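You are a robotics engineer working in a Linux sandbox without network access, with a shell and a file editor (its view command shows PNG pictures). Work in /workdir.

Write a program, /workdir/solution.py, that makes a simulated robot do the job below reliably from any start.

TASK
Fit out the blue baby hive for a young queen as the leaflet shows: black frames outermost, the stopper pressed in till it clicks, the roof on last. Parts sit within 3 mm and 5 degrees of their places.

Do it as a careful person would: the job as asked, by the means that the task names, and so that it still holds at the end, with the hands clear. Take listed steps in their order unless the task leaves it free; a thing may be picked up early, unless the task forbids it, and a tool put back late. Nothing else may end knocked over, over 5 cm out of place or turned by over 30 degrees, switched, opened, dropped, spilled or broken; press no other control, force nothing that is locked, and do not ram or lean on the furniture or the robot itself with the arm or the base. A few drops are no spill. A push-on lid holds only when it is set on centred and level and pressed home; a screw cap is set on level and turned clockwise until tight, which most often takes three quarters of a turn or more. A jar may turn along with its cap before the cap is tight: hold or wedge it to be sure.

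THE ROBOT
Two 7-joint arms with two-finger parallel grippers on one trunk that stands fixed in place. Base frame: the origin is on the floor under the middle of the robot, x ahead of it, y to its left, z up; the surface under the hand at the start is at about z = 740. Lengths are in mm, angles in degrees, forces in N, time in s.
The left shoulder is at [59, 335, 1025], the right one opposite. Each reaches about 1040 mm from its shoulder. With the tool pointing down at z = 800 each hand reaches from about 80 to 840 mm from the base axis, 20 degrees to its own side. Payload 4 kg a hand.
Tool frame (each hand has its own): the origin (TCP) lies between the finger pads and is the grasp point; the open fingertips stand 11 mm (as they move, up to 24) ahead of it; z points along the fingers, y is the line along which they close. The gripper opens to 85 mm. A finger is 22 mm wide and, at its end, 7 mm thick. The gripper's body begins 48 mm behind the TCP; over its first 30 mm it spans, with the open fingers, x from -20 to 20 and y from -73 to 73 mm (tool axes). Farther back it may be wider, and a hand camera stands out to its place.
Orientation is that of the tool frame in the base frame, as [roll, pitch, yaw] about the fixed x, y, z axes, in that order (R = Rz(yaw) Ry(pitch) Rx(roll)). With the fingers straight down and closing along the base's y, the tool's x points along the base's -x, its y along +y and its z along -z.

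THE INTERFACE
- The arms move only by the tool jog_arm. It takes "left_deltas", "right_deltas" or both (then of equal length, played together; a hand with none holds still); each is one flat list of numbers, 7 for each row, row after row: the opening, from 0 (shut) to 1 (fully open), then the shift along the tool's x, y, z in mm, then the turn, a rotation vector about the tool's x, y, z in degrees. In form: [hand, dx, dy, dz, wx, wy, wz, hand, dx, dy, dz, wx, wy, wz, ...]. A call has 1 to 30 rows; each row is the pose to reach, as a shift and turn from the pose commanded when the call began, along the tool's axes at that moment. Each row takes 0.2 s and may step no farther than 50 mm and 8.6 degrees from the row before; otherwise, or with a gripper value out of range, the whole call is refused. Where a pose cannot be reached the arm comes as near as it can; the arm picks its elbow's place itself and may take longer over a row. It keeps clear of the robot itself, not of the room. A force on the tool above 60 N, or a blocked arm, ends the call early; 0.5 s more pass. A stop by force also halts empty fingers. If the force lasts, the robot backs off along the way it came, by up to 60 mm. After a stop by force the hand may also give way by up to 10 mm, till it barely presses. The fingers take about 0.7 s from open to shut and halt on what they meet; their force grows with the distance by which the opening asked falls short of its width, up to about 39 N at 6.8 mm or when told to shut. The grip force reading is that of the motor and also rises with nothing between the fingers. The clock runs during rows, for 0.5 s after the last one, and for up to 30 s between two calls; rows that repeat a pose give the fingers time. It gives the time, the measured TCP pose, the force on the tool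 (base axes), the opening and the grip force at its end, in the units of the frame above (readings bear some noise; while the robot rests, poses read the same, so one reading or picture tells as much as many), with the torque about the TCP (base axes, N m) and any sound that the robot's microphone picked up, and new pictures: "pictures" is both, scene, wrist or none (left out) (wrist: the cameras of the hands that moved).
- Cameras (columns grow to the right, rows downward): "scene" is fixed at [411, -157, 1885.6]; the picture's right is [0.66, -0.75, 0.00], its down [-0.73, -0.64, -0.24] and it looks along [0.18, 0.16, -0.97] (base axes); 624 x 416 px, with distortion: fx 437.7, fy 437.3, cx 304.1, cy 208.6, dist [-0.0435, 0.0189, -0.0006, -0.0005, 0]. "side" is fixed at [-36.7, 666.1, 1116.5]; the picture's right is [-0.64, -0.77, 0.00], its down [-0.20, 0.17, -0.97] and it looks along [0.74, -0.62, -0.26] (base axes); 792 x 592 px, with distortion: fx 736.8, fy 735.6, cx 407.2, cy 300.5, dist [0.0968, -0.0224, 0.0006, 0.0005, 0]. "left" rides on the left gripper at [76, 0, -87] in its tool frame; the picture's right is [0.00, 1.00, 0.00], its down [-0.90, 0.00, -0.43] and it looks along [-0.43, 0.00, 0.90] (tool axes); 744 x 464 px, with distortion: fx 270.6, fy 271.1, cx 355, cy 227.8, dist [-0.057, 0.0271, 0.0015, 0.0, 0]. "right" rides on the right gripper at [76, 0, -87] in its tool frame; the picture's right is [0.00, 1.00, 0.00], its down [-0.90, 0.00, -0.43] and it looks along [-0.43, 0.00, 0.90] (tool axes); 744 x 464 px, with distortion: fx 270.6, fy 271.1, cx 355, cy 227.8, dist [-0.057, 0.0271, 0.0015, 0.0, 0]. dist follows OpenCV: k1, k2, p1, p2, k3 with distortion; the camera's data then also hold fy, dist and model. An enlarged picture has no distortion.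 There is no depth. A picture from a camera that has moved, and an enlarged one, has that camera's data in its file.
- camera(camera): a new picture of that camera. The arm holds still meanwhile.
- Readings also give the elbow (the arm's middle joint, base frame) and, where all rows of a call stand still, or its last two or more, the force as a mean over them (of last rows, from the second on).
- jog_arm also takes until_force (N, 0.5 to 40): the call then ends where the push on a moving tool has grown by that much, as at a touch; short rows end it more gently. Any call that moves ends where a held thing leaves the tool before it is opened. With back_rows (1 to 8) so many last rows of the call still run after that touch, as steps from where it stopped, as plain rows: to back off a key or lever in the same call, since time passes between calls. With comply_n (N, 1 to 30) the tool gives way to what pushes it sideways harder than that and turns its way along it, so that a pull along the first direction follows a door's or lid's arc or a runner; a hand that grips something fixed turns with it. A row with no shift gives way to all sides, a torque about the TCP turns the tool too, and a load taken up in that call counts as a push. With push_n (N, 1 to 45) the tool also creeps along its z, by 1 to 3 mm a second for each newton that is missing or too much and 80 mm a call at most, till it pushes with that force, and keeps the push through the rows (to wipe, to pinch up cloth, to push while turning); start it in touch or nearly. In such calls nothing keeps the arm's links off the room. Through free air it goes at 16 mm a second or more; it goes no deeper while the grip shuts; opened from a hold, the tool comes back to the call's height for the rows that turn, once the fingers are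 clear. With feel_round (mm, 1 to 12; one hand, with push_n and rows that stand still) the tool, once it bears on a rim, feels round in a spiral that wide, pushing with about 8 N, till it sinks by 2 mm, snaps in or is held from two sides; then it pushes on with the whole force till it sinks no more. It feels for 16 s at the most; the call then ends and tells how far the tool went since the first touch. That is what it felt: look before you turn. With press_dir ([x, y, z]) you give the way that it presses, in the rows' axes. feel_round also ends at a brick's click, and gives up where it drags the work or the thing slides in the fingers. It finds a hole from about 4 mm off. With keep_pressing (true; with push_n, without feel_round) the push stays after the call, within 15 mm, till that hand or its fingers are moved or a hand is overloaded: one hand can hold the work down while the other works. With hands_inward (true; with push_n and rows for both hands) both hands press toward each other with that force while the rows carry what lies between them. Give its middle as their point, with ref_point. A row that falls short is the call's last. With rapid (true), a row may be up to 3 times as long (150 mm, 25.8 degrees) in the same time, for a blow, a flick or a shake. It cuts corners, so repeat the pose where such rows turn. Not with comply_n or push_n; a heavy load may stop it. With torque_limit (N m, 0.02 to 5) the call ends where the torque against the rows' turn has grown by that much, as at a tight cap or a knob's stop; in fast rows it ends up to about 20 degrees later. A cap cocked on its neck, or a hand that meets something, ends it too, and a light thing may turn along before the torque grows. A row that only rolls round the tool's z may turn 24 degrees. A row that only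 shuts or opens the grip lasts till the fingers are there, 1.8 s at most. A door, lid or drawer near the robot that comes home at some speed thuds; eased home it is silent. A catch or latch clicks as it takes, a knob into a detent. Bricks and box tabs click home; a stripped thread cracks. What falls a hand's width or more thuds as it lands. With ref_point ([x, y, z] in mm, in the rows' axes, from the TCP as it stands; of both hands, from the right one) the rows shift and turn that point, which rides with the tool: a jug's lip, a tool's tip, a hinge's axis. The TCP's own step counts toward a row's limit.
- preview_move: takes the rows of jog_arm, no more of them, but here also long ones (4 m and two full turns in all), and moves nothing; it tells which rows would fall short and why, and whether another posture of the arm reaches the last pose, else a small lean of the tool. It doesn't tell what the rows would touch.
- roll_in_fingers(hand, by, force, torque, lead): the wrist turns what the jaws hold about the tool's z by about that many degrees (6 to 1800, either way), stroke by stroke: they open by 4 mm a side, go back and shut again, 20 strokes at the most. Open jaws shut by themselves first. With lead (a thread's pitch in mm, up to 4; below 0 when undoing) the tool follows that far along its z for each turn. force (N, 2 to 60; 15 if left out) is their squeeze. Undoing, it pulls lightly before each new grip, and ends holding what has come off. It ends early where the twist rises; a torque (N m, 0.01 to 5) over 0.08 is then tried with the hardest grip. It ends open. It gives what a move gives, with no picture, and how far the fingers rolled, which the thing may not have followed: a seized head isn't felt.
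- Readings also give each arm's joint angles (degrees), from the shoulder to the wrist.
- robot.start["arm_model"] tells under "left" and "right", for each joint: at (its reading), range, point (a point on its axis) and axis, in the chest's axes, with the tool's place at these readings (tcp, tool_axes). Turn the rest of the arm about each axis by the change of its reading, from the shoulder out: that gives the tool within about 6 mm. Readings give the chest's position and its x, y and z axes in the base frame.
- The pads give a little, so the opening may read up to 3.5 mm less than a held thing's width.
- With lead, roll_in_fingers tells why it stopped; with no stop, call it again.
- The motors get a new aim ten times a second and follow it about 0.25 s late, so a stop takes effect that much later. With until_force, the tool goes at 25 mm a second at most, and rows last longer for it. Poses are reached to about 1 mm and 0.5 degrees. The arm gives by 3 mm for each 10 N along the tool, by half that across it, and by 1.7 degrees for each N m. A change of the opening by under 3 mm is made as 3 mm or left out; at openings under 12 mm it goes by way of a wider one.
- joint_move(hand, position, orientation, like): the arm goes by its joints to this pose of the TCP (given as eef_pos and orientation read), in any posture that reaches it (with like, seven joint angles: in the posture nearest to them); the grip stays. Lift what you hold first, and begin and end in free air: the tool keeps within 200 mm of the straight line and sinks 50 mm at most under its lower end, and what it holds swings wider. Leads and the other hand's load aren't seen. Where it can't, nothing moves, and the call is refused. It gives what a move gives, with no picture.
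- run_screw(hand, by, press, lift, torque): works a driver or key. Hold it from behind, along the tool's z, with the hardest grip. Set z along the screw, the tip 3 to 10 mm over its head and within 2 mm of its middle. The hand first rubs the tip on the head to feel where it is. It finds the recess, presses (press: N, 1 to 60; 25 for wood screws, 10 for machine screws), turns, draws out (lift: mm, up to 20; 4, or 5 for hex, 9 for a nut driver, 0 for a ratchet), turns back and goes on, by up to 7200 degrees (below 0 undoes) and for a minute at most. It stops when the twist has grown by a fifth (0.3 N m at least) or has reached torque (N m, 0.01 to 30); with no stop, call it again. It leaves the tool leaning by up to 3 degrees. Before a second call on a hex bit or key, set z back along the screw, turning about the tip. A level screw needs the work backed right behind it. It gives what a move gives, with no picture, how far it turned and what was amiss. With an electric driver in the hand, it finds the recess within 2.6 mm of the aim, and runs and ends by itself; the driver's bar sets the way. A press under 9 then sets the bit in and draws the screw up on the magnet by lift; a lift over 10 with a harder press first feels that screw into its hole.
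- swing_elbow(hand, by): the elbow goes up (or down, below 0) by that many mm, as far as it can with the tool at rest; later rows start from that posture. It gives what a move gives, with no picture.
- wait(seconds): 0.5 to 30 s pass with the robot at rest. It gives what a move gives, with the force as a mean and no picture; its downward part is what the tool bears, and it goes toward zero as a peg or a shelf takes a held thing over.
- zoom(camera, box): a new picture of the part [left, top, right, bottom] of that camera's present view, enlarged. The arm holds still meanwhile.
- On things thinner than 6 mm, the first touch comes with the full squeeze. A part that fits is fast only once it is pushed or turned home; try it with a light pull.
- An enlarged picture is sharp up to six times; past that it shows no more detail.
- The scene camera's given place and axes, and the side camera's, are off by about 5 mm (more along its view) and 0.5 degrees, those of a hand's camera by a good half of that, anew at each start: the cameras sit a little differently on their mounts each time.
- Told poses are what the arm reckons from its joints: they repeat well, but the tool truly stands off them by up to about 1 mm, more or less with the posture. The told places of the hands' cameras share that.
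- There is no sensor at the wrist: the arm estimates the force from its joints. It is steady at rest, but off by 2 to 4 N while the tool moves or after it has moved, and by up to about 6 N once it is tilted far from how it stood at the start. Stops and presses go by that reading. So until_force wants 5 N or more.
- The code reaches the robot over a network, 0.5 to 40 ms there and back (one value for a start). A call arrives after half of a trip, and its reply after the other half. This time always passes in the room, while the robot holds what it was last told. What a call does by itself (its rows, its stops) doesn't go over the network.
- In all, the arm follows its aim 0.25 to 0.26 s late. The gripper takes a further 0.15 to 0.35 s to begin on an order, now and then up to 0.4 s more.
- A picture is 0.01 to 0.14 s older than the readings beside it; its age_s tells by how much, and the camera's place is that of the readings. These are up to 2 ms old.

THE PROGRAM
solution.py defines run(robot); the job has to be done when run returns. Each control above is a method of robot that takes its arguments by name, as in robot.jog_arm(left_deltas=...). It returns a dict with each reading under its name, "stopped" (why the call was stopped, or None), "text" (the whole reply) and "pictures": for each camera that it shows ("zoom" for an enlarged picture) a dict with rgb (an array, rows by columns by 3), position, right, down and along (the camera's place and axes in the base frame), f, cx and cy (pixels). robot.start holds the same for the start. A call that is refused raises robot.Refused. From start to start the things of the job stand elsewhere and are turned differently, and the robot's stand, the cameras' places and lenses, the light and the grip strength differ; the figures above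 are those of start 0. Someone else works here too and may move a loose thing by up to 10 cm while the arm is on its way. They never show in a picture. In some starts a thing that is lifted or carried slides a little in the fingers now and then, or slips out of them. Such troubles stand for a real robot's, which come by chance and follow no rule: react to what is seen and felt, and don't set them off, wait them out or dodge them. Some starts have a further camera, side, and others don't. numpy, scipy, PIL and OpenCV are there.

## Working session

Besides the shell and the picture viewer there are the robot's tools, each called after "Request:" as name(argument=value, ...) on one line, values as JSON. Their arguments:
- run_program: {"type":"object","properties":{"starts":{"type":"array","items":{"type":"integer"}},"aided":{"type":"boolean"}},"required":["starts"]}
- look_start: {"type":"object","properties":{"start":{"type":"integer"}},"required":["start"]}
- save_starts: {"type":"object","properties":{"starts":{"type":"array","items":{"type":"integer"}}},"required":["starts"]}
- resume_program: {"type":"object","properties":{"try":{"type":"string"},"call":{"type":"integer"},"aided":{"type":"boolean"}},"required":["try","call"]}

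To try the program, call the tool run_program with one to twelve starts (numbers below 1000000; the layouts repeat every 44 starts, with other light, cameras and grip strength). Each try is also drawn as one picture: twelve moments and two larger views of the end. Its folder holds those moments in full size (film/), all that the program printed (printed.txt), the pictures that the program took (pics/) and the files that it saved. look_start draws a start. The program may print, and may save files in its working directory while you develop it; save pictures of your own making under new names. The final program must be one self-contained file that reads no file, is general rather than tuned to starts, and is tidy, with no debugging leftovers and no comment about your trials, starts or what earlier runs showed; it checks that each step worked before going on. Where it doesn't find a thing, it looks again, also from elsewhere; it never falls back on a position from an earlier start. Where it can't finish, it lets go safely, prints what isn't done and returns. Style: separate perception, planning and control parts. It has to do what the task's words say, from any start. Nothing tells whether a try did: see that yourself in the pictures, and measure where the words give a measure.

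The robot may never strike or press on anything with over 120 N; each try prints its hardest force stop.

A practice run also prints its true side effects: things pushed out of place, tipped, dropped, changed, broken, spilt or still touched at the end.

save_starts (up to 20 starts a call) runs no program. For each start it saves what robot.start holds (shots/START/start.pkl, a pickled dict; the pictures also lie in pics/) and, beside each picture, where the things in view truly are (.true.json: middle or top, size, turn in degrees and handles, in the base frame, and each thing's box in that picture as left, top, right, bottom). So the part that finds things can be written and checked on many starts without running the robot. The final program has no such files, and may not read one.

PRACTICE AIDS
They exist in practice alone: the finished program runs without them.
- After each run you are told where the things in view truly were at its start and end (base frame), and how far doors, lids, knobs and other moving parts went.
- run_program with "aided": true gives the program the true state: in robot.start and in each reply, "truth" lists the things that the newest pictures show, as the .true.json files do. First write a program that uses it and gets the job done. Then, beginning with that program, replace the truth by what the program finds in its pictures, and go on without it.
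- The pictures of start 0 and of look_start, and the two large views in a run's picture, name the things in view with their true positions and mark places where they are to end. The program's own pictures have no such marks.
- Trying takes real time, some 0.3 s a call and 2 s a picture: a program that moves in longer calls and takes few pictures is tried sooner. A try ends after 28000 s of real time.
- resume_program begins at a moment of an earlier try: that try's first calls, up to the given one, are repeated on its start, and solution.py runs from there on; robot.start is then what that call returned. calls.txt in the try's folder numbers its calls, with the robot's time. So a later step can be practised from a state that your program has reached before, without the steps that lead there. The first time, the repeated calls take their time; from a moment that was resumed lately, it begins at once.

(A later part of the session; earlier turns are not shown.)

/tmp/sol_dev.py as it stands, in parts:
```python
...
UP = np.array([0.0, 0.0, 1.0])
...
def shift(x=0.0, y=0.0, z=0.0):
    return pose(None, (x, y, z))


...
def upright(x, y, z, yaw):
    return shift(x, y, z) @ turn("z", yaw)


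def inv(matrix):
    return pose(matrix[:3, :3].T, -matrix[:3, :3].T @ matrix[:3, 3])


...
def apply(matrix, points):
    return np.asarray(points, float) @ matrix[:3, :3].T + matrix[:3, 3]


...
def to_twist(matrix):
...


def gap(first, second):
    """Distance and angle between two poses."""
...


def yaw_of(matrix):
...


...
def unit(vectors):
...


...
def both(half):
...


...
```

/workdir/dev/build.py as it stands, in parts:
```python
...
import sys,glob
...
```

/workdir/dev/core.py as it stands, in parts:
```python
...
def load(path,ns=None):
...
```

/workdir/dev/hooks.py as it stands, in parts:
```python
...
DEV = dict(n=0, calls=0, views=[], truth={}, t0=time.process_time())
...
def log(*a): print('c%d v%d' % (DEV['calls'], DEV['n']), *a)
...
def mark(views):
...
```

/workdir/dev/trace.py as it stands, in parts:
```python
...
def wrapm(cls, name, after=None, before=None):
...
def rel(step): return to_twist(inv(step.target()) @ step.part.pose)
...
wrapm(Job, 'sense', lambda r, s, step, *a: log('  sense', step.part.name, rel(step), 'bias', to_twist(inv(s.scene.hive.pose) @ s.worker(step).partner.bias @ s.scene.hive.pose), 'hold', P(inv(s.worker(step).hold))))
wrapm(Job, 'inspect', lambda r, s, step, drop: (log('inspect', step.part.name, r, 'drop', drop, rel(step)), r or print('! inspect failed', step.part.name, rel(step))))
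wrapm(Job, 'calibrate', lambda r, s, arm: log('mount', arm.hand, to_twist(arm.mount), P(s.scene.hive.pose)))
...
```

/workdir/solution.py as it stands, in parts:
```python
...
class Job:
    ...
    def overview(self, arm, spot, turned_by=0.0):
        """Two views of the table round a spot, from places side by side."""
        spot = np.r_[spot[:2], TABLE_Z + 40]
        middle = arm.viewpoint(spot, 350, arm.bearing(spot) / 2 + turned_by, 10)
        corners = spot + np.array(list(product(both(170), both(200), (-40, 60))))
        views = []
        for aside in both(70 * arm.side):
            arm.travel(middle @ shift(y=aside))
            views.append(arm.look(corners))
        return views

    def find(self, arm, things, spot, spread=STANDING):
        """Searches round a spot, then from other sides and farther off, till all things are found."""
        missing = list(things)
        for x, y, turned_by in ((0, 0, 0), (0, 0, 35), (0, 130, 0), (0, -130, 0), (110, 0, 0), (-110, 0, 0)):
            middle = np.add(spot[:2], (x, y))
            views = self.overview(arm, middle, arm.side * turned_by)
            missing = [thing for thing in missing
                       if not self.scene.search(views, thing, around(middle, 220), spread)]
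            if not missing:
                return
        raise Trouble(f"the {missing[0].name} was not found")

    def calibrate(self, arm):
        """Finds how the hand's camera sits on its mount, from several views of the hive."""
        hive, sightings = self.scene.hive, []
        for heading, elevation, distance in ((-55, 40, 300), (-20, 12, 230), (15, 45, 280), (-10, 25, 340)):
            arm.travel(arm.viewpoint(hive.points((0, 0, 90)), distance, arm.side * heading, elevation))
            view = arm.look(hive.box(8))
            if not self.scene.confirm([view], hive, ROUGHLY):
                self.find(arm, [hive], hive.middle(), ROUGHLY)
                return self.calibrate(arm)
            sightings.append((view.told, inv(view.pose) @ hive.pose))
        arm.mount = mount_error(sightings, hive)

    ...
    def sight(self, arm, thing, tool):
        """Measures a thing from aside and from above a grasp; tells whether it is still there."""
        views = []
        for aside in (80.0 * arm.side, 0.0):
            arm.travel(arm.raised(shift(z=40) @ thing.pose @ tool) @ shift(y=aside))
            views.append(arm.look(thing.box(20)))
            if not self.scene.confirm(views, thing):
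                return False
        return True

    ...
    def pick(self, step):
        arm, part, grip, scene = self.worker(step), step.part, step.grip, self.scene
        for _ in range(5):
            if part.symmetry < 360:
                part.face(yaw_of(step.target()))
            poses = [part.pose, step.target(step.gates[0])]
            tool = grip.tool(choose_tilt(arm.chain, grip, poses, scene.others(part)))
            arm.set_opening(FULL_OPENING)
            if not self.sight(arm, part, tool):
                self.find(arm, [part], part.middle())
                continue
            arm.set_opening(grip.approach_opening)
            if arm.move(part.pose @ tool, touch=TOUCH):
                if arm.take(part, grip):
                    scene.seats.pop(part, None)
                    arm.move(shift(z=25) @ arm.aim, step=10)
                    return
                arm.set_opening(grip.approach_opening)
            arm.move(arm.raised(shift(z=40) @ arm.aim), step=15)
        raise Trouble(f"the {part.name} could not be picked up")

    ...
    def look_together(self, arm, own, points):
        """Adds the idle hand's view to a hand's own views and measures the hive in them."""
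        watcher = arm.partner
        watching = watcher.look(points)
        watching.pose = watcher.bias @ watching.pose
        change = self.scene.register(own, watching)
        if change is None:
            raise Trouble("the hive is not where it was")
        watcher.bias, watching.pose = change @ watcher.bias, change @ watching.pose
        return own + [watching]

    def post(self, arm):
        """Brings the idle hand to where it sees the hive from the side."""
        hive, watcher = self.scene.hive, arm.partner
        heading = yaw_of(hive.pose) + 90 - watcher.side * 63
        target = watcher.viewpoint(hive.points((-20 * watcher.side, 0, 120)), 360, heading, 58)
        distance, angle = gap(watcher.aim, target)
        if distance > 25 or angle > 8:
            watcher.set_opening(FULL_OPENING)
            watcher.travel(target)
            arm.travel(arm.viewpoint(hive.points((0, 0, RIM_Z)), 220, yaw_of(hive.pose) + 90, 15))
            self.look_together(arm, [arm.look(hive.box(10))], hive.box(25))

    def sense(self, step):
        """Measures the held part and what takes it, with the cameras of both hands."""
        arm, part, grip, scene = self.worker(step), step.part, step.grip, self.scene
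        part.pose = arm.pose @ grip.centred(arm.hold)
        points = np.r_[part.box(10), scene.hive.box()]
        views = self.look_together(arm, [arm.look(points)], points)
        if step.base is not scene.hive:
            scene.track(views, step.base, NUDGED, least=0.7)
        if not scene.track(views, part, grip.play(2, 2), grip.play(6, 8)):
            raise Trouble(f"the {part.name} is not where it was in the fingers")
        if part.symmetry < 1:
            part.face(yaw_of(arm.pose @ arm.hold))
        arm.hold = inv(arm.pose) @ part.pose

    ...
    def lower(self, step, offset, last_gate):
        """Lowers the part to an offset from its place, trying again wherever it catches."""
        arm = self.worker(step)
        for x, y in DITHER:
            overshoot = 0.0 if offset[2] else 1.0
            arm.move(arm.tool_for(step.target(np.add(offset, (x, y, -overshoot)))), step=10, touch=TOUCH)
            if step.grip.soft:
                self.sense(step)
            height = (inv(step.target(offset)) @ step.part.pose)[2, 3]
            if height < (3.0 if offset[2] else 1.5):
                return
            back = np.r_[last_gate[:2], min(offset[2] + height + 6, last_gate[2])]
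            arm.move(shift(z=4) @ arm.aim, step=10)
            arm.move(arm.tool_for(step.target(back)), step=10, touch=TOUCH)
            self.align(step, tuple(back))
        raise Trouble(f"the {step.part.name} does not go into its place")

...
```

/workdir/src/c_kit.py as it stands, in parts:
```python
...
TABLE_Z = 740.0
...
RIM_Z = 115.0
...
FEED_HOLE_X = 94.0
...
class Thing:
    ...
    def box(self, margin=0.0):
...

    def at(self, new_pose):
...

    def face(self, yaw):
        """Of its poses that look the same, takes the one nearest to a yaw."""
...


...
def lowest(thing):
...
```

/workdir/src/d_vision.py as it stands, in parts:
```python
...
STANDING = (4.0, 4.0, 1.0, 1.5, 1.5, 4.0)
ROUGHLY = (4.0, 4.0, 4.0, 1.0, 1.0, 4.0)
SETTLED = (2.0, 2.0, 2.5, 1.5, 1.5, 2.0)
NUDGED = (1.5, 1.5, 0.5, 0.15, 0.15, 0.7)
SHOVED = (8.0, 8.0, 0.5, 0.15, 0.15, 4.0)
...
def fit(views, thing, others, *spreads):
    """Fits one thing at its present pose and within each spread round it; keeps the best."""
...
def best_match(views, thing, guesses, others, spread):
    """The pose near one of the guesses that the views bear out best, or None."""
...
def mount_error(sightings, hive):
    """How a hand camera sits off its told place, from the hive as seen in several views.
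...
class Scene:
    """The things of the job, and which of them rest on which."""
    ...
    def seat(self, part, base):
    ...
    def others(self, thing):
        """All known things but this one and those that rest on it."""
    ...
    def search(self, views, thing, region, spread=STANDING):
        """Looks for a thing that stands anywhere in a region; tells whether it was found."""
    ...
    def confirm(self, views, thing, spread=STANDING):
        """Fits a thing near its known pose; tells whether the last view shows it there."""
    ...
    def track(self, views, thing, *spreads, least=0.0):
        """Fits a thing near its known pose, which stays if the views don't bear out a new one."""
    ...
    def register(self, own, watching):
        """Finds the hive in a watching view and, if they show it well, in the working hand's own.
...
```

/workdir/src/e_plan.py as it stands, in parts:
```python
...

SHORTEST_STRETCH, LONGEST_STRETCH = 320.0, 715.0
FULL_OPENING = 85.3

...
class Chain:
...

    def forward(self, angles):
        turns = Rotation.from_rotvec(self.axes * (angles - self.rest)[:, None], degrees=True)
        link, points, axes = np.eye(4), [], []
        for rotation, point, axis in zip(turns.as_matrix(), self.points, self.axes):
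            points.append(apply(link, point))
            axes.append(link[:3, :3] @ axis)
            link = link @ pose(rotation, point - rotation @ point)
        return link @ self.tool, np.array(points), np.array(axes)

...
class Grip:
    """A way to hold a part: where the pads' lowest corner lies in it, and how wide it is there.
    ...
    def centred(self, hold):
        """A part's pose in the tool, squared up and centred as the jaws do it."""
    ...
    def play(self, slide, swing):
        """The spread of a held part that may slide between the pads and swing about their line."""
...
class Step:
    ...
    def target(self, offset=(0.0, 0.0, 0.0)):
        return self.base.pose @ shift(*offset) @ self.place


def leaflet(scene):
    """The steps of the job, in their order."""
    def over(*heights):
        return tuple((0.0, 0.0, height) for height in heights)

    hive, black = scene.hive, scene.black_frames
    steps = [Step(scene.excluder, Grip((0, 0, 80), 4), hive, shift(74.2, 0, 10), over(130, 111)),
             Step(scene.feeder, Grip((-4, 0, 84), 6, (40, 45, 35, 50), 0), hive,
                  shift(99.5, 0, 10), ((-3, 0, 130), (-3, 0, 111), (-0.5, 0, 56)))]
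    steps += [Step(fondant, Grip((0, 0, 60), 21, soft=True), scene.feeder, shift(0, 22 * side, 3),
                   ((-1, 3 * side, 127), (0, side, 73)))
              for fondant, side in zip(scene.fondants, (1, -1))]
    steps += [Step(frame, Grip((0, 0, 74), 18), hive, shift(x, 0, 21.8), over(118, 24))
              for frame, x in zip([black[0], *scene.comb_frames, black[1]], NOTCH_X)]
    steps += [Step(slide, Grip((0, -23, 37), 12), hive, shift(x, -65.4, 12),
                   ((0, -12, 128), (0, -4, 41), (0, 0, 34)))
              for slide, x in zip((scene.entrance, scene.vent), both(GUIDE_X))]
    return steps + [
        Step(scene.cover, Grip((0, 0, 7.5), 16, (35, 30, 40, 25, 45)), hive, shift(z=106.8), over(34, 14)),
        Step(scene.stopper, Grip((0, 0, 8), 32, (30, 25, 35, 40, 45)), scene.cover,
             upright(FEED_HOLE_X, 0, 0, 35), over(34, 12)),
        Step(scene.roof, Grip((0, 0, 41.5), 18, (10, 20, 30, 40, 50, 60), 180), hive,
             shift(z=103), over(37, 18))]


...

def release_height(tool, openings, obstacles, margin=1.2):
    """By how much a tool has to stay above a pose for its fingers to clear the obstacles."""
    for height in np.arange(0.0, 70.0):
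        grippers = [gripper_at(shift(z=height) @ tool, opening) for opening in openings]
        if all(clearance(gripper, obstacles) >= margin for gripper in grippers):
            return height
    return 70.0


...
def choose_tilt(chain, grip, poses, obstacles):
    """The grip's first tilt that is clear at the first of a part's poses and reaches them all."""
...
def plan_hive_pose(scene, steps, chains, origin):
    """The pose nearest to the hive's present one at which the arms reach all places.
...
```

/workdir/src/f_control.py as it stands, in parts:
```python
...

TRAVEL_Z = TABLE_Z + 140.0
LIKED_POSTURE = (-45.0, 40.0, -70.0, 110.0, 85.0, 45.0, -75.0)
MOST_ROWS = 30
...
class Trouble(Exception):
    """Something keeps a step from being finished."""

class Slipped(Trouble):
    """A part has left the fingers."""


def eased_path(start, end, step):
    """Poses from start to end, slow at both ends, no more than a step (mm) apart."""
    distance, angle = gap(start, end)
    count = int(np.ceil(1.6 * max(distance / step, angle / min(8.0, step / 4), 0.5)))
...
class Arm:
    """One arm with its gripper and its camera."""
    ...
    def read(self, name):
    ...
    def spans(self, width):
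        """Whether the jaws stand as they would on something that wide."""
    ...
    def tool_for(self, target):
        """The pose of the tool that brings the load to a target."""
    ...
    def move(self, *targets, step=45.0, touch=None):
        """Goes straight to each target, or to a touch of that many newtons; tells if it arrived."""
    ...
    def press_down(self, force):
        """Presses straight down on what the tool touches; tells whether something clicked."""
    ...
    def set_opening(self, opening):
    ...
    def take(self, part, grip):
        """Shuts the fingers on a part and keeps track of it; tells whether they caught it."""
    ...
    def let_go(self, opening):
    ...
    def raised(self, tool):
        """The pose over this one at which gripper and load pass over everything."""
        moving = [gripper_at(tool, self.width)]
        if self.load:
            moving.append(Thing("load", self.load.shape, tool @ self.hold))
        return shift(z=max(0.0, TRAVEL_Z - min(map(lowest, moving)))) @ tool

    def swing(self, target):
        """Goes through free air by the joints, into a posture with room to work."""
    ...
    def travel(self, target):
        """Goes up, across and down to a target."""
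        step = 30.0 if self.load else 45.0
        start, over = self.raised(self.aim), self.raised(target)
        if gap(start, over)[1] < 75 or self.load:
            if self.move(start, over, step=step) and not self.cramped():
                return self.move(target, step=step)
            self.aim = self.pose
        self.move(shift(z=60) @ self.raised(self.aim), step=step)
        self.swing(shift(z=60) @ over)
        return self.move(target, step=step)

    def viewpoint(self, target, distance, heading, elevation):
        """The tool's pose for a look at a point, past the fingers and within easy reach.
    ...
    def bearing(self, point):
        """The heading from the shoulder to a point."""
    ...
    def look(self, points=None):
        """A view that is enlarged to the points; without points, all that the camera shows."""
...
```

Request:
resume_program(try="016_start1", call=488, aided=true)

```text
start 1: the program ran to its end; ended at 858 s after 91 calls; force stops 0; side effects: none; picture: runs/017_start1/film.png
truly, at the start (base frame, mm): baby hive middle [679.0, -5.0, 797.0], turned -96.0 degrees; queen excluder middle [584.0, 338.0, 796.0], turned -89.0 degrees; feeder middle [582.0, 407.0, 796.0], turned -89.0 degrees; fondant block middle [627.0, 186.0, 784.0], turned -89.0 degrees; entrance slide middle [619.0, 267.0, 774.0], turned -89.0 degrees; fondant block middle [557.0, 184.0, 784.0], turned -89.0 degrees; vent slide middle [549.0, 266.0, 774.0], turned -89.0 degrees; foundation frame middle [741.0, 348.0, 800.0], turned -89.0 degrees; comb frame middle [740.0, 398.0, 800.0], turned -89.0 degrees; comb frame middle [744.0, 248.0, 800.0], turned -89.0 degrees; comb frame middle [745.0, 198.0, 800.0], turned -89.0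 degrees; foundation frame middle [743.0, 298.0, 800.0], turned -89.0 degrees; inner cover middle [608.0, -340.0, 759.0], turned -93.0 degrees; hive roof middle [765.0, -374.0, 777.0], turned -93.0 degrees; feed hole stopper middle [599.0, -490.0, 757.0], turned -93.0 degrees; comb board middle [665.0, 297.0, 787.0], turned -89.0 degrees
truly, at the end (base frame, mm): baby hive middle [674.0, -15.0, 797.0], turned -96.0 degrees; queen excluder middle [677.0, -90.0, 798.0], turned -96.0 degrees; feeder middle [675.0, -114.0, 798.0], turned -97.0 degrees; fondant block middle [654.0, -111.0, 790.0], turned -100.0 degrees; entrance slide middle [615.0, 51.0, 779.0], turned -96.0 degrees; fondant block middle [697.0, -115.0, 790.0], turned -97.0 degrees; vent slide middle [603.0, -67.0, 779.0], turned -96.0 degrees; foundation frame middle [696.0, 78.0, 804.0], turned -96.0 degrees; comb frame middle [692.0, 42.0, 804.0], turned -96.0 degrees; comb frame middle [687.0, 7.0, 804.0], turned -96.0 degrees; comb frame middle [685.0, -29.0, 804.0], turned -96.0 degrees; foundation frame middle [680.0, -65.0, 804.0], turned -96.0 degrees; inner cover middle [686.0, -16.0, 858.0], turned -96.0 degrees; hive roof middle [684.0, -17.0, 872.0], turned -96.0 degrees; feed hole stopper middle [675.0, -109.0, 857.0], turned -92.0 degrees; comb board middle [665.0, 296.0, 787.0], turned -89.0 degrees
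```

```bash
cd /workdir; grep -v 'track' runs/017_start1/log.txt | sed 's/ q \[[^]]*\]//; s/{.until_force.: 6.0}/U/; s/stopped in row.*/STOP/; s/bias \[[^]]*\]//' | cut -c1-420 | sed -n '18,110p'
```

```text
c509 v8   sense stopper [-1.2  -0.27 13.65 -0.29  0.37  0.15]  hold [-0.5 -1.3 34.1 | -179.9 -28.8 90.0]
   .c510 jog_a r t754 [674.3, -109.6, 894.8] w 31.5 30.9 F [-0.9, 2.1, -0.7] U  
c512 v10   sense stopper [ 0.1  -0.27 13.61 -0.3  -0.13  0.18]  hold [-0.3 -1.2 34.2 | -180.0 -29.3 90.0]
   .c513 jog_a r t756 [674.2, -109.6, 894.6] w 31.5 30.7 F [-0.6, 2.2, -0.5] U  
c515 v12   sense stopper [ 0.06 -0.15 13.44  0.12 -0.12  0.09]  hold [-0.5 -1.5 34.2 | 180.0 -29.3 90.0]
   .c516 jog_a r t757 [674.1, -109.5, 894.5] w 31.5 30.5 F [-0.6, 2.2, -0.6] U  
   .c517 jog_a r t758 [674.0, -109.7, 883.0] w 31.5 30.2 F [-1.4, 1.2, 0.6] U  
   .c518 jog_a r t760 [673.9, -109.7, 882.9] w 37.2 0.1 F [-1.3, 1.3, -0.5]   
   .c519 jog_a r t762 [674.6, -109.1, 922.5] w 37.2 0.1 F [-0.4, 1.5, -2.3]   
   .c520 jog_a r t763 [673.7, -109.4, 922.6] w 85.2 0.1 F [0.6, 1.5, -2.2]   
   .c521 jog_a r t765 [629.8, -180.0, 946.7] w 85.2 0.1 F [-1.8, 2.0, -1.3]   
   .c523 jog_a r t767 [590.3, -110.7, 946.4] w 85.2 0.0 F [-0.6, 1.1, -0.9]   
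c525 v15 inspect stopper True drop 0 [ 0.2  -0.02  1.47  0.25 -0.42  0.  ]
   .c526 jog_a r t770 [590.2, -110.6, 946.4] w 0.0 24.7 F [-0.4, 1.0, -0.8]   
   .c527 jog_a r t772 [676.4, -107.4, 906.8] w 0.0 25.5 F [-1.6, 1.5, -1.0]   
   .c528 jog_a r t773 [676.6, -107.9, 902.0] w 0.0 24.9 F [-0.8, 1.3, -0.6]   
   .c529 jog_a r t774 [677.2, -107.8, 892.4] w 0.0 24.9 F [-1.1, 0.5, 2.9] U  
   .c530 jog_a r t777 [677.7, -107.7, 892.0] w 0.0 21.0 F [-2.4, -0.1, 8.7] {'push_n': 8}  
c530 v15 press 8 False 1.57]
left_torque: [-0.02, 0.16, -0.56]
left_gripper_width: 85.2
left_gripper_force: 0.0
left_joint angles: [-57.9, 68.6, -64.3, 100.9, 150.5, -34.3, -65.3]
left_elbow: [260.0, 664.9, 1184.0]
right_eef_pos: [677.7, -107.7, 892.0]
right_orientation: [179.2, -20.6, 29.5]
right_ft_force: [-2.4, -0.1, 8.7]
right_mean force: [-1.86, 0.33, 7.35]
right_torque: [-0.2, 0.02, 0.22]
right_gripper_width: 0.0
right_gripper_force: 21.0
right_joint angles: [-13.9, 66.3, -79.5, 77.6, 76.5, 68.6, -33.8]
right_elbow: [429.0, -432.0, 1200.2]
right joints allow a turn about the tool's z of: [220.0, -210.0]
chest position: [-0.3, 0.1, 1024.7]
chest axes: [[1.0, 0.0, 0.0002], [0.0, 1.0, 0.0], [-0.0002, 0.0, 1.0]]
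   .c531 jog_a r t779 [677.8, -107.6, 891.9] w 0.0 20.7 F [-2.0, 0.0, 11.0] {'push_n': 12}  
c531 v15 press 12 False 
   .c532 jog_a r t782 [677.8, -107.6, 891.1] w 0.0 20.9 F [-2.5, -0.8, 14.9] {'push_n': 16}  {'heard': 'snap'}
c532 v15 press 16 True 
   .c533 jog_a r t784 [677.9, -107.5, 891.0] w 0.0 21.3 F [-3.9, -1.6, 20.2] {'push_n': 20}  
c533 v15 press 20 False 
   .c534 jog_a r t787 [677.8, -107.4, 890.9] w 0.0 21.0 F [-5.1, -2.5, 26.0] {'push_n': 25}  
c534 v15 press 25 False 
   .c535 jog_a r t790 [677.8, -107.4, 890.7] w 0.0 21.0 F [-7.4, -4.4, 34.9] {'push_n': 35}  
c535 v15 press 35 False 
   .c536 jog_a r t792 [677.6, -107.7, 890.5] w 0.0 21.0 F [-8.8, -5.3, 45.3] {'push_n': 45}  
c536 v15 press 45 False 7]
left_torque: [0.01, 0.17, -0.54]
left_gripper_width: 85.2
left_gripper_force: 0.0
left_joint angles: [-57.9, 68.6, -64.3, 100.9, 150.5, -34.3, -65.3]
left_elbow: [260.0, 664.9, 1184.0]
right_eef_pos: [677.6, -107.7, 890.5]
right_orientation: [179.0, -21.9, 29.5]
right_ft_force: [-8.8, -5.3, 45.3]
right_mean force: [-8.96, -5.5, 43.94]
right_torque: [-0.39, 0.29, 0.27]
right_gripper_width: 0.0
right_gripper_force: 21.0
right_joint angles: [-14.4, 65.8, -78.6, 79.2, 77.1, 66.5, -35.0]
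right_elbow: [426.9, -435.1, 1203.0]
right joints allow a turn about the tool's z of: [230.0, -210.0]
chest position: [-1.1, -0.0, 1024.7]
chest axes: [[1.0, 0.0, 0.0012], [0.0, 1.0, 0.0], [-0.0012, 0.0, 1.0]]
   .c537 jog_a r t794 [677.3, -107.9, 897.0] w 0.0 24.4 F [-0.6, 1.1, -2.6]   
   .c538 jog_a r t796 [677.4, -107.9, 897.1] w 85.2 0.2 F [-0.5, 1.2, -2.5]   
   .c539 jog_a r t798 [628.3, -179.1, 913.8] w 85.2 0.0 F [0.0, 1.8, -0.8]   
   .c541 jog_a r t800 [590.7, -108.9, 914.3] w 85.2 0.1 F [-0.7, 1.0, -2.5]   
c543 v18 inspect stopper True drop 0 [-0.01  0.28  0.52  0.38 -0.04  0.  ]
c543 v18 ====== roof
   .c544 jog_a r t804 [683.4, -361.4, 860.5] w 85.2 0.0 F [-1.6, 1.1, -1.3]   
   .c545 jog_a r t806 [683.8, -361.0, 954.4] w 85.2 0.0 F [-1.5, 1.6, -2.8]   
   .c546 joint r t807 [686.0, -361.3, 953.0] w 85.2 0.0 F [-0.8, 1.3, -1.8]   
   .c547 jog_a r t808 [685.6, -361.5, 893.2] w 85.2 0.0 F [-0.9, 1.3, 0.2]   
c548 v19 confirm roof True [765.0 -372.2 747.9 | 0.1 0.2 -93.1] 0.87/1.00/1544
   .c549 jog_a r t810 [764.7, -365.4, 892.6] w 85.2 0.2 F [-1.2, -0.3, -2.1]   
   .c550 jog_a r t811 [764.8, -365.9, 892.9] w 85.2 0.0 F [-1.1, -0.4, -2.2]   
c551 v20 confirm roof True [765.2 -372.0 747.8 | -0.1 0.1 -93.1] 0.86/1.00/1336
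   .c552 jog_a r t813 [764.8, -365.9, 892.9] w 32.0 0.1 F [-1.0, -0.4, -2.1]   
   .c553 jog_a r t817 [765.7, -365.2, 815.1] w 32.0 0.1 F [0.2, 0.5, -0.9] U  
   .c554 jog_a r t819 [765.7, -365.2, 815.1] w 18.0 31.4 F [0.1, 1.0, -1.6]   
   .c555 jog_a r t821 [765.7, -364.8, 839.7] w 18.0 30.9 F [0.4, 0.1, -6.9]   
   .c556 jog_a r t823 [763.2, -365.0, 930.4] w 18.0 31.2 F [-1.6, 1.2, -5.5]   {'right hand out of reach, approached as far as the arm can': 'row 5 (row 5: joint 4 at its end (1 is at the shoulder); short by 11.0 mm and 0.0 degrees)'}
   .c557 jog_a r t824 [761.8, -365.5, 940.5] w 18.0 30.9 F [-2.2, 1.2, -5.6]   {'right hand out of reach, approached as far as the arm can': 'row 2 (row 2: joint 4 at its end (1 is at the shoulder); short by 17.0 mm and 0.0 degrees)'}
   .c558 joint r t826 [685.9, -8.1, 1008.4] w 18.0 30.2 F [-0.6, 0.3, -4.9]   
   .c559 jog_a r t828 [685.8, -8.1, 947.1] w 18.0 30.9 F [-1.5, 1.9, -4.2]   
c561 v22   sense roof [ 0.21  0.62 36.7   0.25 -0.28 -0.21]  hold [-7.3 -0.3 67.6 | -179.8 -10.0 -179.9]
   .c562 jog_a r t830 [685.8, -8.1, 928.8] w 18.0 30.5 F [-1.1, 1.8, -3.7] U  
c564 v24   sense roof [ 0.08  0.85 17.89  0.04  0.21 -0.02]  hold [-7.8 -0.6 68.2 | -179.7 -9.9 179.9]
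   .c565 jog_a r t832 [684.8, -8.1, 910.1] w 18.0 31.0 F [-1.1, 1.1, -3.8] U  
   .c566 jog_a r t833 [684.8, -8.0, 910.1] w 22.5 0.0 F [-0.9, 1.1, -1.8]   
   .c567 jog_a r t835 [685.1, -7.7, 950.1] w 22.5 0.1 F [-0.7, -0.1, -2.7]   
```

View /workdir/runs/017_start1/film.png

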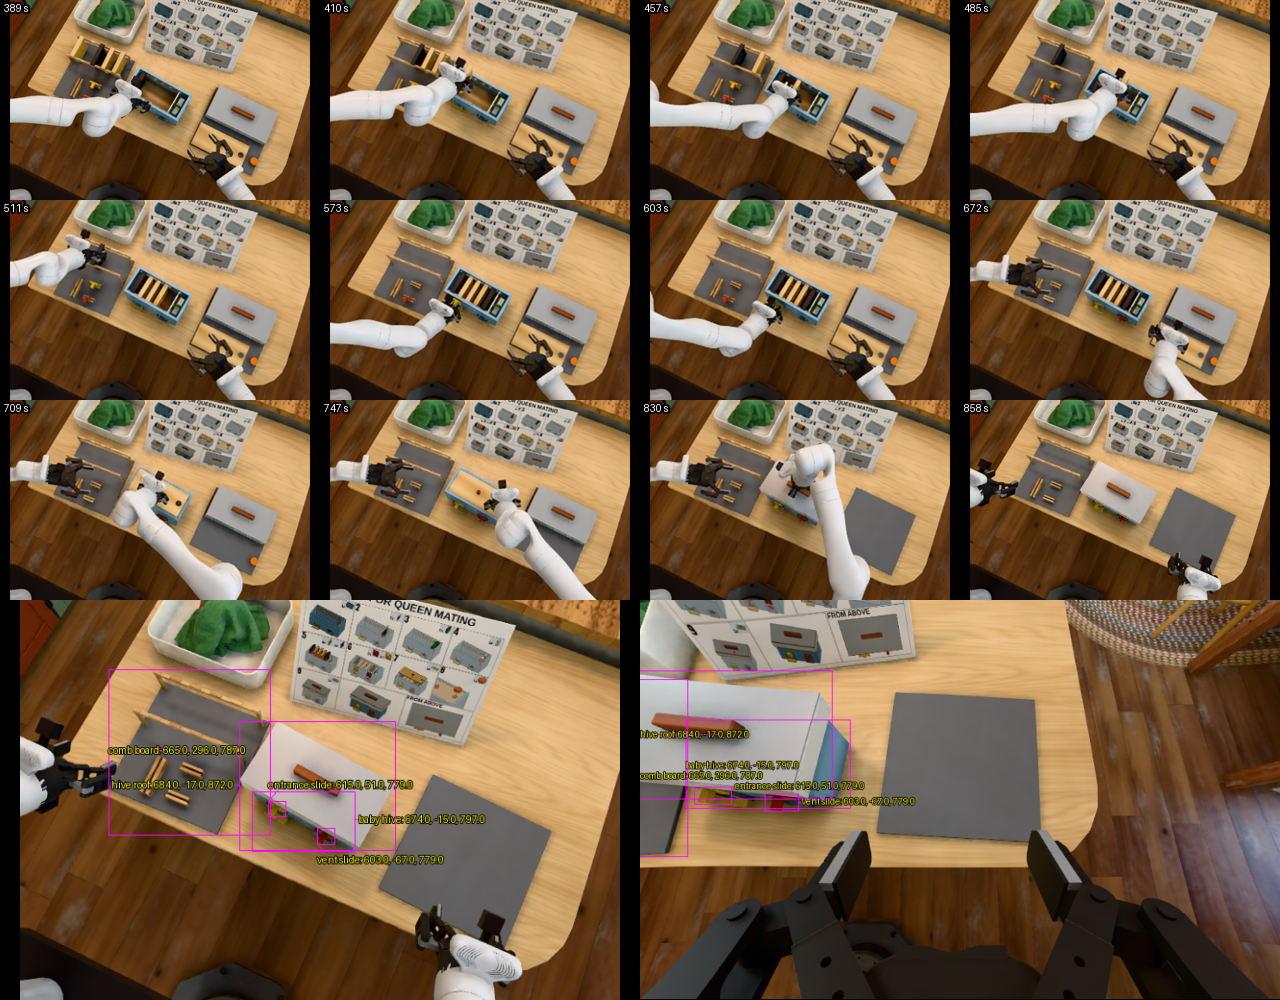

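```bash
cd /workdir; python3 - <<'EOF'
import json,glob,os
for d in sorted(glob.glob('shots/*'),key=lambda s:int(s.split('/')[-1])):
    T={}
    for f in sorted(glob.glob(d+'/pics/*.true.json')):
        x=json.load(open(f)); x=x if isinstance(x,list) else x.get('things',x)
        for t in x: T.setdefault(t['name'],set()).add((*t['centre'][:2],t['yaw']))
    g=lambda n:' '.join('%d,%d,%d'%v for v in sorted(T.get(n,[]))[-1:])
    print(d[6:], 'hive',g('baby hive'),'| roof',g('hive roof'),'| cover',g('inner cover'),'| stop',g('feed hole stopper'),'| board',g('comb board'),'| frame',g('comb frame'))
EOF
```

```text
0 hive 741,-49,-99 | roof 751,-354,-85 | cover 591,-344,-85 | stop 605,-494,-85 | board 675,309,-86 | frame 760,215,-86
1 hive 679,-5,-96 | roof 765,-374,-93 | cover 608,-340,-93 | stop 599,-490,-93 | board 665,297,-89 | frame 745,198,-89
2 hive 681,-47,-99 | roof 769,-400,-99 | cover 617,-350,-99 | stop 592,-499,-99 | board  | frame 754,186,-89
3 hive 729,-22,-102 | roof 774,-387,-94 | cover 618,-352,-94 | stop 609,-502,-94 | board 682,285,-89 | frame 762,187,-89
4 hive 710,-11,-86 | roof 756,-362,-88 | cover 597,-342,-88 | stop 602,-493,-88 | board  | frame 761,186,-88
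5 hive 736,-44,-81 | roof 751,-366,-92 | cover 594,-334,-92 | stop 588,-485,-92 | board 678,292,-85 | frame 765,199,-85
6 hive 767,-4,-90 | roof 758,-338,-94 | cover 602,-302,-94 | stop 592,-453,-94 | board 686,299,-87 | frame 769,203,-87
7 hive 721,-19,-66 | roof 763,-365,-93 | cover 607,-333,-93 | stop 600,-484,-93 | board  | frame 748,405,-91
8 hive 718,-9,-82 | roof 747,-363,-95 | cover 592,-325,-95 | stop 579,-476,-95 | board  | frame 768,387,-94
9 hive 734,-25,-107 | roof 745,-350,-91 | cover 587,-322,-91 | stop 584,-473,-91 | board  | frame 769,380,-92
10 hive 715,-35,-101 | roof 755,-337,-90 | cover 597,-312,-90 | stop 597,-463,-90 | board  | frame 750,200,-90
11 hive 757,-35,-91 | roof 758,-355,-86 | cover 599,-340,-86 | stop 608,-491,-86 | board  | frame 760,197,-87
12 hive 686,-31,-78 | roof 736,-354,-90 | cover 578,-328,-90 | stop 577,-479,-90 | board 670,294,-88 | frame 751,197,-88
13 hive 670,-22,-61 | roof 755,-339,-87 | cover 596,-323,-87 | stop 605,-474,-87 | board  | frame 757,392,-90
14 hive 752,3,-80 | roof 747,-341,-92 | cover 590,-310,-92 | stop 584,-461,-92 | board  | frame 748,210,-89
15 hive 751,-30,-75 | roof 762,-381,-100 | cover 610,-330,-100 | stop 585,-479,-100 | board 666,288,-91 | frame 746,386,-91
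16 hive 764,-22,-89 | roof 743,-351,-85 | cover 584,-339,-85 | stop 596,-489,-85 | board 666,292,-89 | frame 746,193,-89
17 hive 735,-25,-102 | roof 763,-335,-86 | cover 604,-322,-86 | stop 614,-472,-86 | board  | frame 763,384,-90
18 hive 716,-8,-90 | roof 750,-340,-90 | cover 592,-315,-90 | stop 592,-466,-90 | board 680,307,-86 | frame 765,213,-86
19 hive 718,-36,-73 | roof 746,-357,-89 | cover 587,-335,-89 | stop 591,-486,-89 | board 689,288,-94 | frame 774,382,-94
```

```bash
cd /workdir; python3 - <<'EOF'
p='src/e_plan.py'; s=open(p).read()
s=s.replace('''SHORTEST_STRETCH, LONGEST_STRETCH = 320.0, 715.0
''','''SHORTEST_STRETCH, LONGEST_STRETCH, FULL_STRETCH = 320.0, 715.0, 730.0
TRAVEL_Z = TABLE_Z + 140.0
''')
s=s.replace('''    def forward(self''','''    def drawn_in(self, tool):
        """A pose moved level towards the shoulder, as far as it lies out of reach."""
        x, y, z = apply(tool, self.wrist) - self.shoulder
        excess = max(0.0, np.hypot(x, y) - np.sqrt(max(FULL_STRETCH ** 2 - z ** 2, 1.0)))
        return shift(*(-excess * unit(np.array([x, y])))) @ tool

    def forward(self''')
s=s.replace('upright(FEED_HOLE_X, 0, 0, 35), over(34, 12)','upright(FEED_HOLE_X, 0, 0.6, 35), over(34, 12)')
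s=s.replace('''def release_height(''','''def lifted(thing):
    """The pose over its own at which a thing passes over all others."""
    return shift(z=max(0.0, TRAVEL_Z - lowest(thing))) @ thing.pose


def release_height(''')
open(p,'w').write(s)

p='src/f_control.py'; s=open(p).read()
s=s.replace('TRAVEL_Z = TABLE_Z + 140.0\n','')
s=s.replace('''        return shift(z=max(0.0, TRAVEL_Z - min(map(lowest, moving)))) @ tool
''','''        return self.chain.drawn_in(shift(z=max(0.0, TRAVEL_Z - min(map(lowest, moving)))) @ tool)

    def rise(self):
        """Goes gently up and out of everything."""
        self.move(self.raised(shift(z=40) @ self.aim), step=12)
''')
s=s.replace('''class Slipped(Trouble):
    """A part has left the fingers."""
''','''class Slipped(Trouble):
    """A part has left the fingers."""


class HiveMoved(Trouble):
    """The hive is not where it was."""
''')
s=s.replace('''        self.move(shift(z=60) @ self.raised(self.aim), step=step)
        self.swing(shift(z=60) @ over)''','''        self.move(self.raised(shift(z=60) @ self.raised(self.aim)), step=step)
        self.swing(self.raised(shift(z=60) @ over))''')
open(p,'w').write(s)
EOF
cat > src/g_job.py <<'EOF'


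# ======================================================================
# The job
# ======================================================================

TOUCH = 6.0
ATTEMPTS = 5
WELL_PLACED, PLACED = (2.3, 4.0), (3.5, 6.0)
DITHER = ((0, 0), (0, 0), (0, -0.7), (0, 0.7), (0.7, 0), (-0.7, 0), (0.8, 0.8), (-0.8, -0.8))
PRESSES = (20, 30, 40, 45)


def around(point, reach):
    return (point[0] - reach, point[0] + reach), (point[1] - reach, point[1] + reach)


class Job:
    def __init__(self, robot):
        readings = dict(robot.start)
        self.robot = robot
        self.left, self.right = Arm(robot, readings, "left"), Arm(robot, readings, "right")
        self.left.partner, self.right.partner = self.right, self.left
        self.scene = Scene()
        self.steps = leaflet(self.scene)
        self.done = []
        self.hive_origin = None
        self.taken_from = None

    def worker(self, step):
        return self.right if step.part in self.scene.top_parts else self.left

    def open_steps(self):
        return [step for step in self.steps if step not in self.done]

    # ---------------------------------------------------------------- finding things

    def park(self, arm):
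        if gap(arm.aim, arm.home)[0] > 5:
            arm.travel(arm.home)

    def overview(self, arm, spot, turned_by=0.0):
        """Two views of the table round a spot, from places side by side."""
        spot = np.r_[spot[:2], TABLE_Z + 40]
        middle = arm.viewpoint(spot, 350, arm.bearing(spot) / 2 + turned_by, 10)
        corners = spot + np.array(list(product(both(170), both(200), (-40, 60))))
        views = []
        for aside in both(70 * arm.side):
            arm.travel(middle @ shift(y=aside))
            views.append(arm.look(corners))
        return views

    def find(self, arm, things, spot, spread=STANDING):
        """Searches round a spot, then from other sides and farther off, till all things are found."""
        missing = list(things)
        for x, y, turned_by in ((0, 0, 0), (0, 0, 35), (0, 130, 0), (0, -130, 0), (110, 0, 0), (-110, 0, 0)):
            middle = np.add(spot[:2], (x, y))
            views = self.overview(arm, middle, arm.side * turned_by)
            missing = [thing for thing in missing
                       if not self.scene.search(views, thing, around(middle, 220), spread)]
            if not missing:
                return
        raise Trouble(f"the {missing[0].name} was not found")

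    def calibrate(self, arm):
        """Finds how the hand's camera sits on its mount, from several views of the hive."""
        hive = self.scene.hive
        for _ in range(ATTEMPTS):
            sightings = []
            for heading, elevation, distance in ((-55, 40, 300), (-20, 12, 230), (15, 45, 280), (-10, 25, 340)):
                arm.travel(arm.viewpoint(hive.points((0, 0, 90)), distance, arm.side * heading, elevation))
                view = arm.look(hive.box(8))
                if not self.scene.confirm([view], hive, ROUGHLY):
                    self.find(arm, [hive], hive.middle(), ROUGHLY)
                    break
                sightings.append((view.told, inv(view.pose) @ hive.pose))
            else:
                arm.mount = mount_error(sightings, hive)
                return
        raise Trouble("the hive could not be measured")

    def take_stock(self, arm, spot):
        """Finds all the parts that this hand has yet to fit."""
        scene = self.scene
        things = [scene.board] if arm is self.left else []
        things += [part for part in scene.inner_parts + scene.top_parts
                   if any(step.part is part and self.worker(step) is arm for step in self.open_steps())]
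        for thing in things:
            thing.pose = None
        self.find(arm, things, spot)
        for thing in things:
            if thing.symmetry < 360:
                thing.face(yaw_of(scene.hive.pose))
        fondants = [fondant for fondant in scene.fondants if fondant in things]
        nearest_first = sorted((fondant.pose for fondant in fondants), key=lambda found: found[0, 3])
        for fondant, found in zip(fondants, nearest_first):
            fondant.pose = found

    def survey(self):
        hive = self.scene.hive
        for arm in (self.left, self.right):
            arm.set_opening(FULL_OPENING)
            arm.swing(arm.home)
        self.find(self.right, [hive], (700, 0), ROUGHLY)
        self.calibrate(self.right)
        self.take_stock(self.right, (680, hive.middle()[1] - 350))
        self.park(self.right)
        self.calibrate(self.left)
        self.take_stock(self.left, (670, hive.middle()[1] + 320))
        self.hive_origin = hive.pose

    def sight(self, arm, thing, tool):
        """Measures a thing from aside and from above a grasp; tells whether it is still there."""
        views = []
        for aside in (80.0 * arm.side, 0.0):
            arm.travel(arm.raised(shift(z=40) @ thing.pose @ tool) @ shift(y=aside))
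            views.append(arm.look(thing.box(20)))
            if not self.scene.confirm(views, thing):
                return False
        return True

    # ---------------------------------------------------------------- keeping the hive within reach

    def find_hive_again(self, arm):
        hive = self.scene.hive
        self.park(arm.partner)
        self.find(arm, [hive], hive.middle())
        self.hive_origin = hive.pose

    def draw_hive_near(self):
        """Slides the open hive a little by an end wall, if that brings places within easier reach."""
        scene, hive, steps = self.scene, self.scene.hive, self.open_steps()
        chains = [self.worker(step).chain for step in steps]
        ends = {arm: (-121.0 * arm.side, 0, 98) for arm in (self.left, self.right) if not arm.load}
        for _ in range(0 if scene.cover in scene.seats else ATTEMPTS):
            goal = plan_hive_pose(scene, steps, chains, self.hive_origin)
            travels = {arm: np.linalg.norm(apply(goal, end) - hive.points(end)) for arm, end in ends.items()}
            arm = max(travels, key=travels.get)
            if travels[arm] < 12:
                return
            self.park(arm.partner)
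            grip = Grip(ends[arm], 10)
            tool = grip.tool(choose_tilt(arm.chain, grip, [hive.pose, goal], scene.others(hive)))
            if not self.sight(arm, hive, tool):
                self.find_hive_again(arm)
                continue
            arm.set_opening(grip.approach_opening)
            if arm.move(hive.pose @ tool, touch=TOUCH):
                arm.set_opening(0)
                if arm.spans(grip.width):
                    arm.move(goal @ tool, step=8)
                    hive.pose = arm.pose @ inv(tool)
                arm.set_opening(grip.approach_opening)
            arm.rise()
            arm.set_opening(FULL_OPENING)
            if not scene.confirm([arm.look()], hive, SHOVED):
                self.find_hive_again(arm)

    def look_together(self, arm, own, points):
        """Adds the idle hand's view to a hand's own views and measures the hive in them."""
        watcher = arm.partner
        watching = watcher.look(points)
        watching.pose = watcher.bias @ watching.pose
        change = self.scene.register(own, watching)
        if change is None:
            raise HiveMoved("the hive is not where it was")
        watcher.bias, watching.pose = change @ watcher.bias, change @ watching.pose
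        return own + [watching]

    def post(self, arm):
        """Brings the idle hand to where it sees the hive from the side."""
        hive, watcher = self.scene.hive, arm.partner
        heading = yaw_of(hive.pose) + 90 - watcher.side * 63
        target = watcher.viewpoint(hive.points((-20 * watcher.side, 0, 120)), 360, heading, 58)
        distance, angle = gap(watcher.aim, target)
        if distance > 25 or angle > 8:
            watcher.set_opening(FULL_OPENING)
            watcher.travel(target)
            arm.travel(arm.viewpoint(hive.points((0, 0, RIM_Z)), 220, yaw_of(hive.pose) + 90, 15))
            self.look_together(arm, [arm.look(hive.box(10))], hive.box(25))

    def at_hive(self, action, step):
        """Carries out an action at the hive; starts it anew if the hive has been moved."""
        arm = self.worker(step)
        for _ in range(ATTEMPTS):
            try:
                self.post(arm)
                return action(step)
            except HiveMoved:
                arm.rise()
                self.find_hive_again(arm.partner)
                self.draw_hive_near()
        raise Trouble("the hive could not be kept in sight")

    # ---------------------------------------------------------------- picking up

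    def pick(self, step):
        arm, part, grip, scene = self.worker(step), step.part, step.grip, self.scene
        for _ in range(ATTEMPTS):
            if part.symmetry < 360:
                part.face(yaw_of(step.target()))
            poses = [part.pose, lifted(part), step.target(step.gates[0])]
            tool = grip.tool(choose_tilt(arm.chain, grip, poses, scene.others(part)))
            arm.set_opening(FULL_OPENING)
            if not self.sight(arm, part, tool):
                self.take_stock(arm, part.middle())
                continue
            arm.set_opening(grip.approach_opening)
            if arm.move(part.pose @ tool, touch=TOUCH):
                if arm.take(part, grip):
                    scene.seats.pop(part, None)
                    self.taken_from = part.pose
                    arm.move(shift(z=25) @ arm.aim, step=10)
                    return
                arm.set_opening(grip.approach_opening)
            arm.rise()
        raise Trouble(f"the {part.name} could not be picked up")

    # ---------------------------------------------------------------- putting in place

    def sense(self, step):
        """Measures the held part and what takes it, with the cameras of both hands."""
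        arm, part, grip, scene = self.worker(step), step.part, step.grip, self.scene
        part.pose = arm.pose @ grip.centred(arm.hold)
        points = np.r_[part.box(10), scene.hive.box()]
        views = self.look_together(arm, [arm.look(points)], points)
        if step.base is not scene.hive:
            scene.track(views, step.base, NUDGED, least=0.7)
        if not scene.track(views, part, grip.play(2, 2), grip.play(6, 8), grip.play(10, 16)):
            raise Trouble(f"the {part.name} is not where it was in the fingers")
        if part.symmetry < 1:
            part.face(yaw_of(arm.pose @ arm.hold))
        arm.hold = inv(arm.pose) @ part.pose

    def align(self, step, gate):
        arm = self.worker(step)
        for _ in range(4):
            self.sense(step)
            distance, angle = gap(step.part.pose, step.target(gate))
            arm.move(arm.tool_for(step.target(gate)), step=10, touch=TOUCH)
            if distance < (5 if gate == step.gates[0] else 2) and angle < 2:
                return

    def lower(self, step, drop):
        """Lowers the part to a height over its place, trying again wherever it catches."""
        arm, last_gate = self.worker(step), step.gates[-1]
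        for x, y in DITHER:
            arm.move(arm.tool_for(step.target((x, y, drop or -1.0))), step=10, touch=TOUCH)
            if step.grip.soft:
                self.sense(step)
            height = (inv(step.target()) @ step.part.pose)[2, 3]
            if height < drop + 2.5:
                return
            back = (*last_gate[:2], min(height + 6, last_gate[2]))
            arm.move(shift(z=4) @ arm.aim, step=10)
            arm.move(arm.tool_for(step.target(back)), step=10, touch=TOUCH)
            self.align(step, back)
        raise Trouble(f"the {step.part.name} does not go into its place")

    def place(self, step):
        """Sets the held part in its place; returns by how much it had to fall at the end."""
        arm, part, grip, scene = self.worker(step), step.part, step.grip, self.scene
        arm.travel(arm.tool_for(step.target(step.gates[0])))
        self.align(step, step.gates[0])
        for gate in step.gates[1:]:
            arm.move(arm.tool_for(step.target(gate)), step=10, touch=TOUCH)
            self.align(step, gate)
        drop = release_height(arm.tool_for(step.target()), (grip.width, grip.release_opening),
                              scene.others(part))
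        self.lower(step, drop)
        arm.let_go(grip.release_opening)
        arm.rise()
        return drop

    def press_home(self, step):
        """Presses on the stopper with the shut fingers, ever harder, till it clicks."""
        arm, part = self.worker(step), step.part
        push = Grip((0, 0, part.shape.high[2]), 0, (20, 10, 30, 40))
        tilt = choose_tilt(arm.chain, push, [shift(z=8) @ part.pose], [])
        tool = part.pose @ push.tool(tilt)
        arm.set_opening(0)
        arm.travel(shift(z=8) @ tool)
        arm.move(shift(z=-3) @ tool, step=5, touch=TOUCH)
        clicked = any(arm.press_down(force) for force in PRESSES)
        arm.rise()
        return clicked

    def inspect(self, step):
        """Looks for a part in or just over its place; tells whether it is there."""
        arm, part, scene = self.worker(step), step.part, self.scene
        placed = part.at(step.target())
        top = placed.points(part.shape.centre * (1, 1, 0) + part.shape.high * UP)
        heading = yaw_of(placed.pose) + step.grip.heading
        middle = arm.raised(arm.viewpoint(top, 200, heading, 15))
        arm.set_opening(FULL_OPENING)
        views = []
        for aside in both(40 * arm.side):
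            arm.travel(middle @ shift(y=aside))
            views.append(arm.look(np.r_[placed.box(20), scene.hive.box()]))
        last_seen, part.pose = part.pose, placed.pose
        views = self.look_together(arm, views, scene.hive.box(25))
        if step.base is not scene.hive:
            scene.track(views, step.base, NUDGED, least=0.6)
        guesses = [step.target((0, 0, height)) for height in np.arange(0, step.gates[-1][2], 6)]
        found = best_match(views, part, guesses, scene.others(part), SETTLED)
        part.pose = last_seen if found is None else found
        if found is not None:
            if part.symmetry < 360:
                part.face(yaw_of(step.target()))
            scene.seat(part, step.base)
        return found is not None

    def fit_part(self, step):
        arm, part = self.worker(step), step.part
        self.at_hive(lambda _: None, step)
        for _ in range(ATTEMPTS):
            try:
                self.pick(step)
                self.at_hive(self.place, step)
            except Slipped as slip:
                print(slip)
                arm.rise()
            if not self.at_hive(self.inspect, step):
                self.take_stock(arm, part.middle())
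                continue
            if part is self.scene.stopper and step.within(PLACED):
                if not (self.press_home(step) and self.at_hive(self.inspect, step)):
                    continue
            if step.within(WELL_PLACED) or step.within(PLACED) and step.grip.soft:
                self.done.append(step)
                return
        raise Trouble(f"the {part.name} does not sit in its place")

    def withdraw(self):
        """Puts back whatever a hand still holds and takes both hands away."""
        for arm in (self.left, self.right):
            try:
                if arm.load:
                    arm.rise()
                    arm.travel(arm.raised(arm.tool_for(self.taken_from)))
                    arm.move(arm.tool_for(self.taken_from), touch=TOUCH)
                    arm.let_go(arm.width + 8)
                    arm.rise()
                self.park(arm)
            except (Trouble, self.robot.Refused) as trouble:
                print(f"The {arm.hand} hand could not be put away: {trouble}")

    def run(self):
        try:
            self.survey()
            self.draw_hive_near()
            for step in self.open_steps():
                self.fit_part(step)
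            print("Done: the hive is fitted out.")
        except (Trouble, self.robot.Refused) as trouble:
            names = ", ".join(step.part.name for step in self.open_steps())
            print(f"Not done: {names}. Stopped because {trouble}.")
        self.withdraw()


def run(robot):
    Job(robot).run()
EOF
python3 - <<'EOF'
p='/workdir/src/e_plan.py'; s=open(p).read()
s=s.replace('''        return self.base.pose @ shift(*offset) @ self.place
''','''        return self.base.pose @ shift(*offset) @ self.place

    def within(self, tolerance):
        """Whether the part's middle is within so many mm and degrees of its place."""
        middle = shift(*self.part.shape.centre)
        return all(np.less(gap(self.target() @ middle, self.part.pose @ middle), tolerance))
''')
open(p,'w').write(s)
p='/workdir/dev/trace.py'; s=open(p).read()
s=s.replace('''wrapm(Job, 'inspect', lambda r, s, step, drop: (log('inspect', step.part.name, r, 'drop', drop, rel(step)), r or print('! inspect failed', step.part.name, rel(step))))''','''def relm(step):
    m = shift(*step.part.shape.centre); return to_twist(inv(step.target() @ m) @ step.part.pose @ m)
wrapm(Job, 'inspect', lambda r, s, step: (mark([v for _, v in DEV['views'][-3:]]), log('inspect', step.part.name, r, relm(step)), (r and step.within(WELL_PLACED)) or print('! inspect', r, step.part.name, relm(step))))
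wrapm(Job, 'lower', before=lambda s, step, drop: log('lower', step.part.name, drop))
wrapm(Job, 'press_home', lambda r, s, step: log('pressed', r))
wrapm(Job, 'take_stock', before=lambda s, arm, spot: s.hive_origin is not None and print('! stock again c%d' % DEV['calls'], arm.hand))
wrapm(Job, 'find_hive_again', before=lambda s, arm: print('! hive again c%d' % DEV['calls'], arm.hand))
_trouble = Trouble.__init__
def _note_trouble(s, *a): _trouble(s, *a); print('! c%d' % DEV['calls'], *a)
Trouble.__init__ = _note_trouble
def truth_log(s):
    for t in DEV.get('last_truth') or []: print('   T', t['name'], t['centre'], t['yaw'], t['tilt'])''')
open(p,'w').write(s)
EOF
cat > dev/goon.py <<'EOF'
_fit_part = Job.fit_part
def fit_part(s, step):
    try: _fit_part(s, step)
    except Trouble as t:
        print('! skipping', step.part.name)
        arm = s.worker(step)
        s.withdraw(); s.robot.camera(camera='scene')
        s.done.append(step)
        for o in s.open_steps():
            if o.part.pose is None: s.done.append(o)
        if step.part.pose is None: step.part.pose = shift(z=-1000)
Job.fit_part = lambda s, step: step in s.done or fit_part(s, step)
EOF
python3 dev/build.py trace.py goon.py
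```

```text
1772 lines
```

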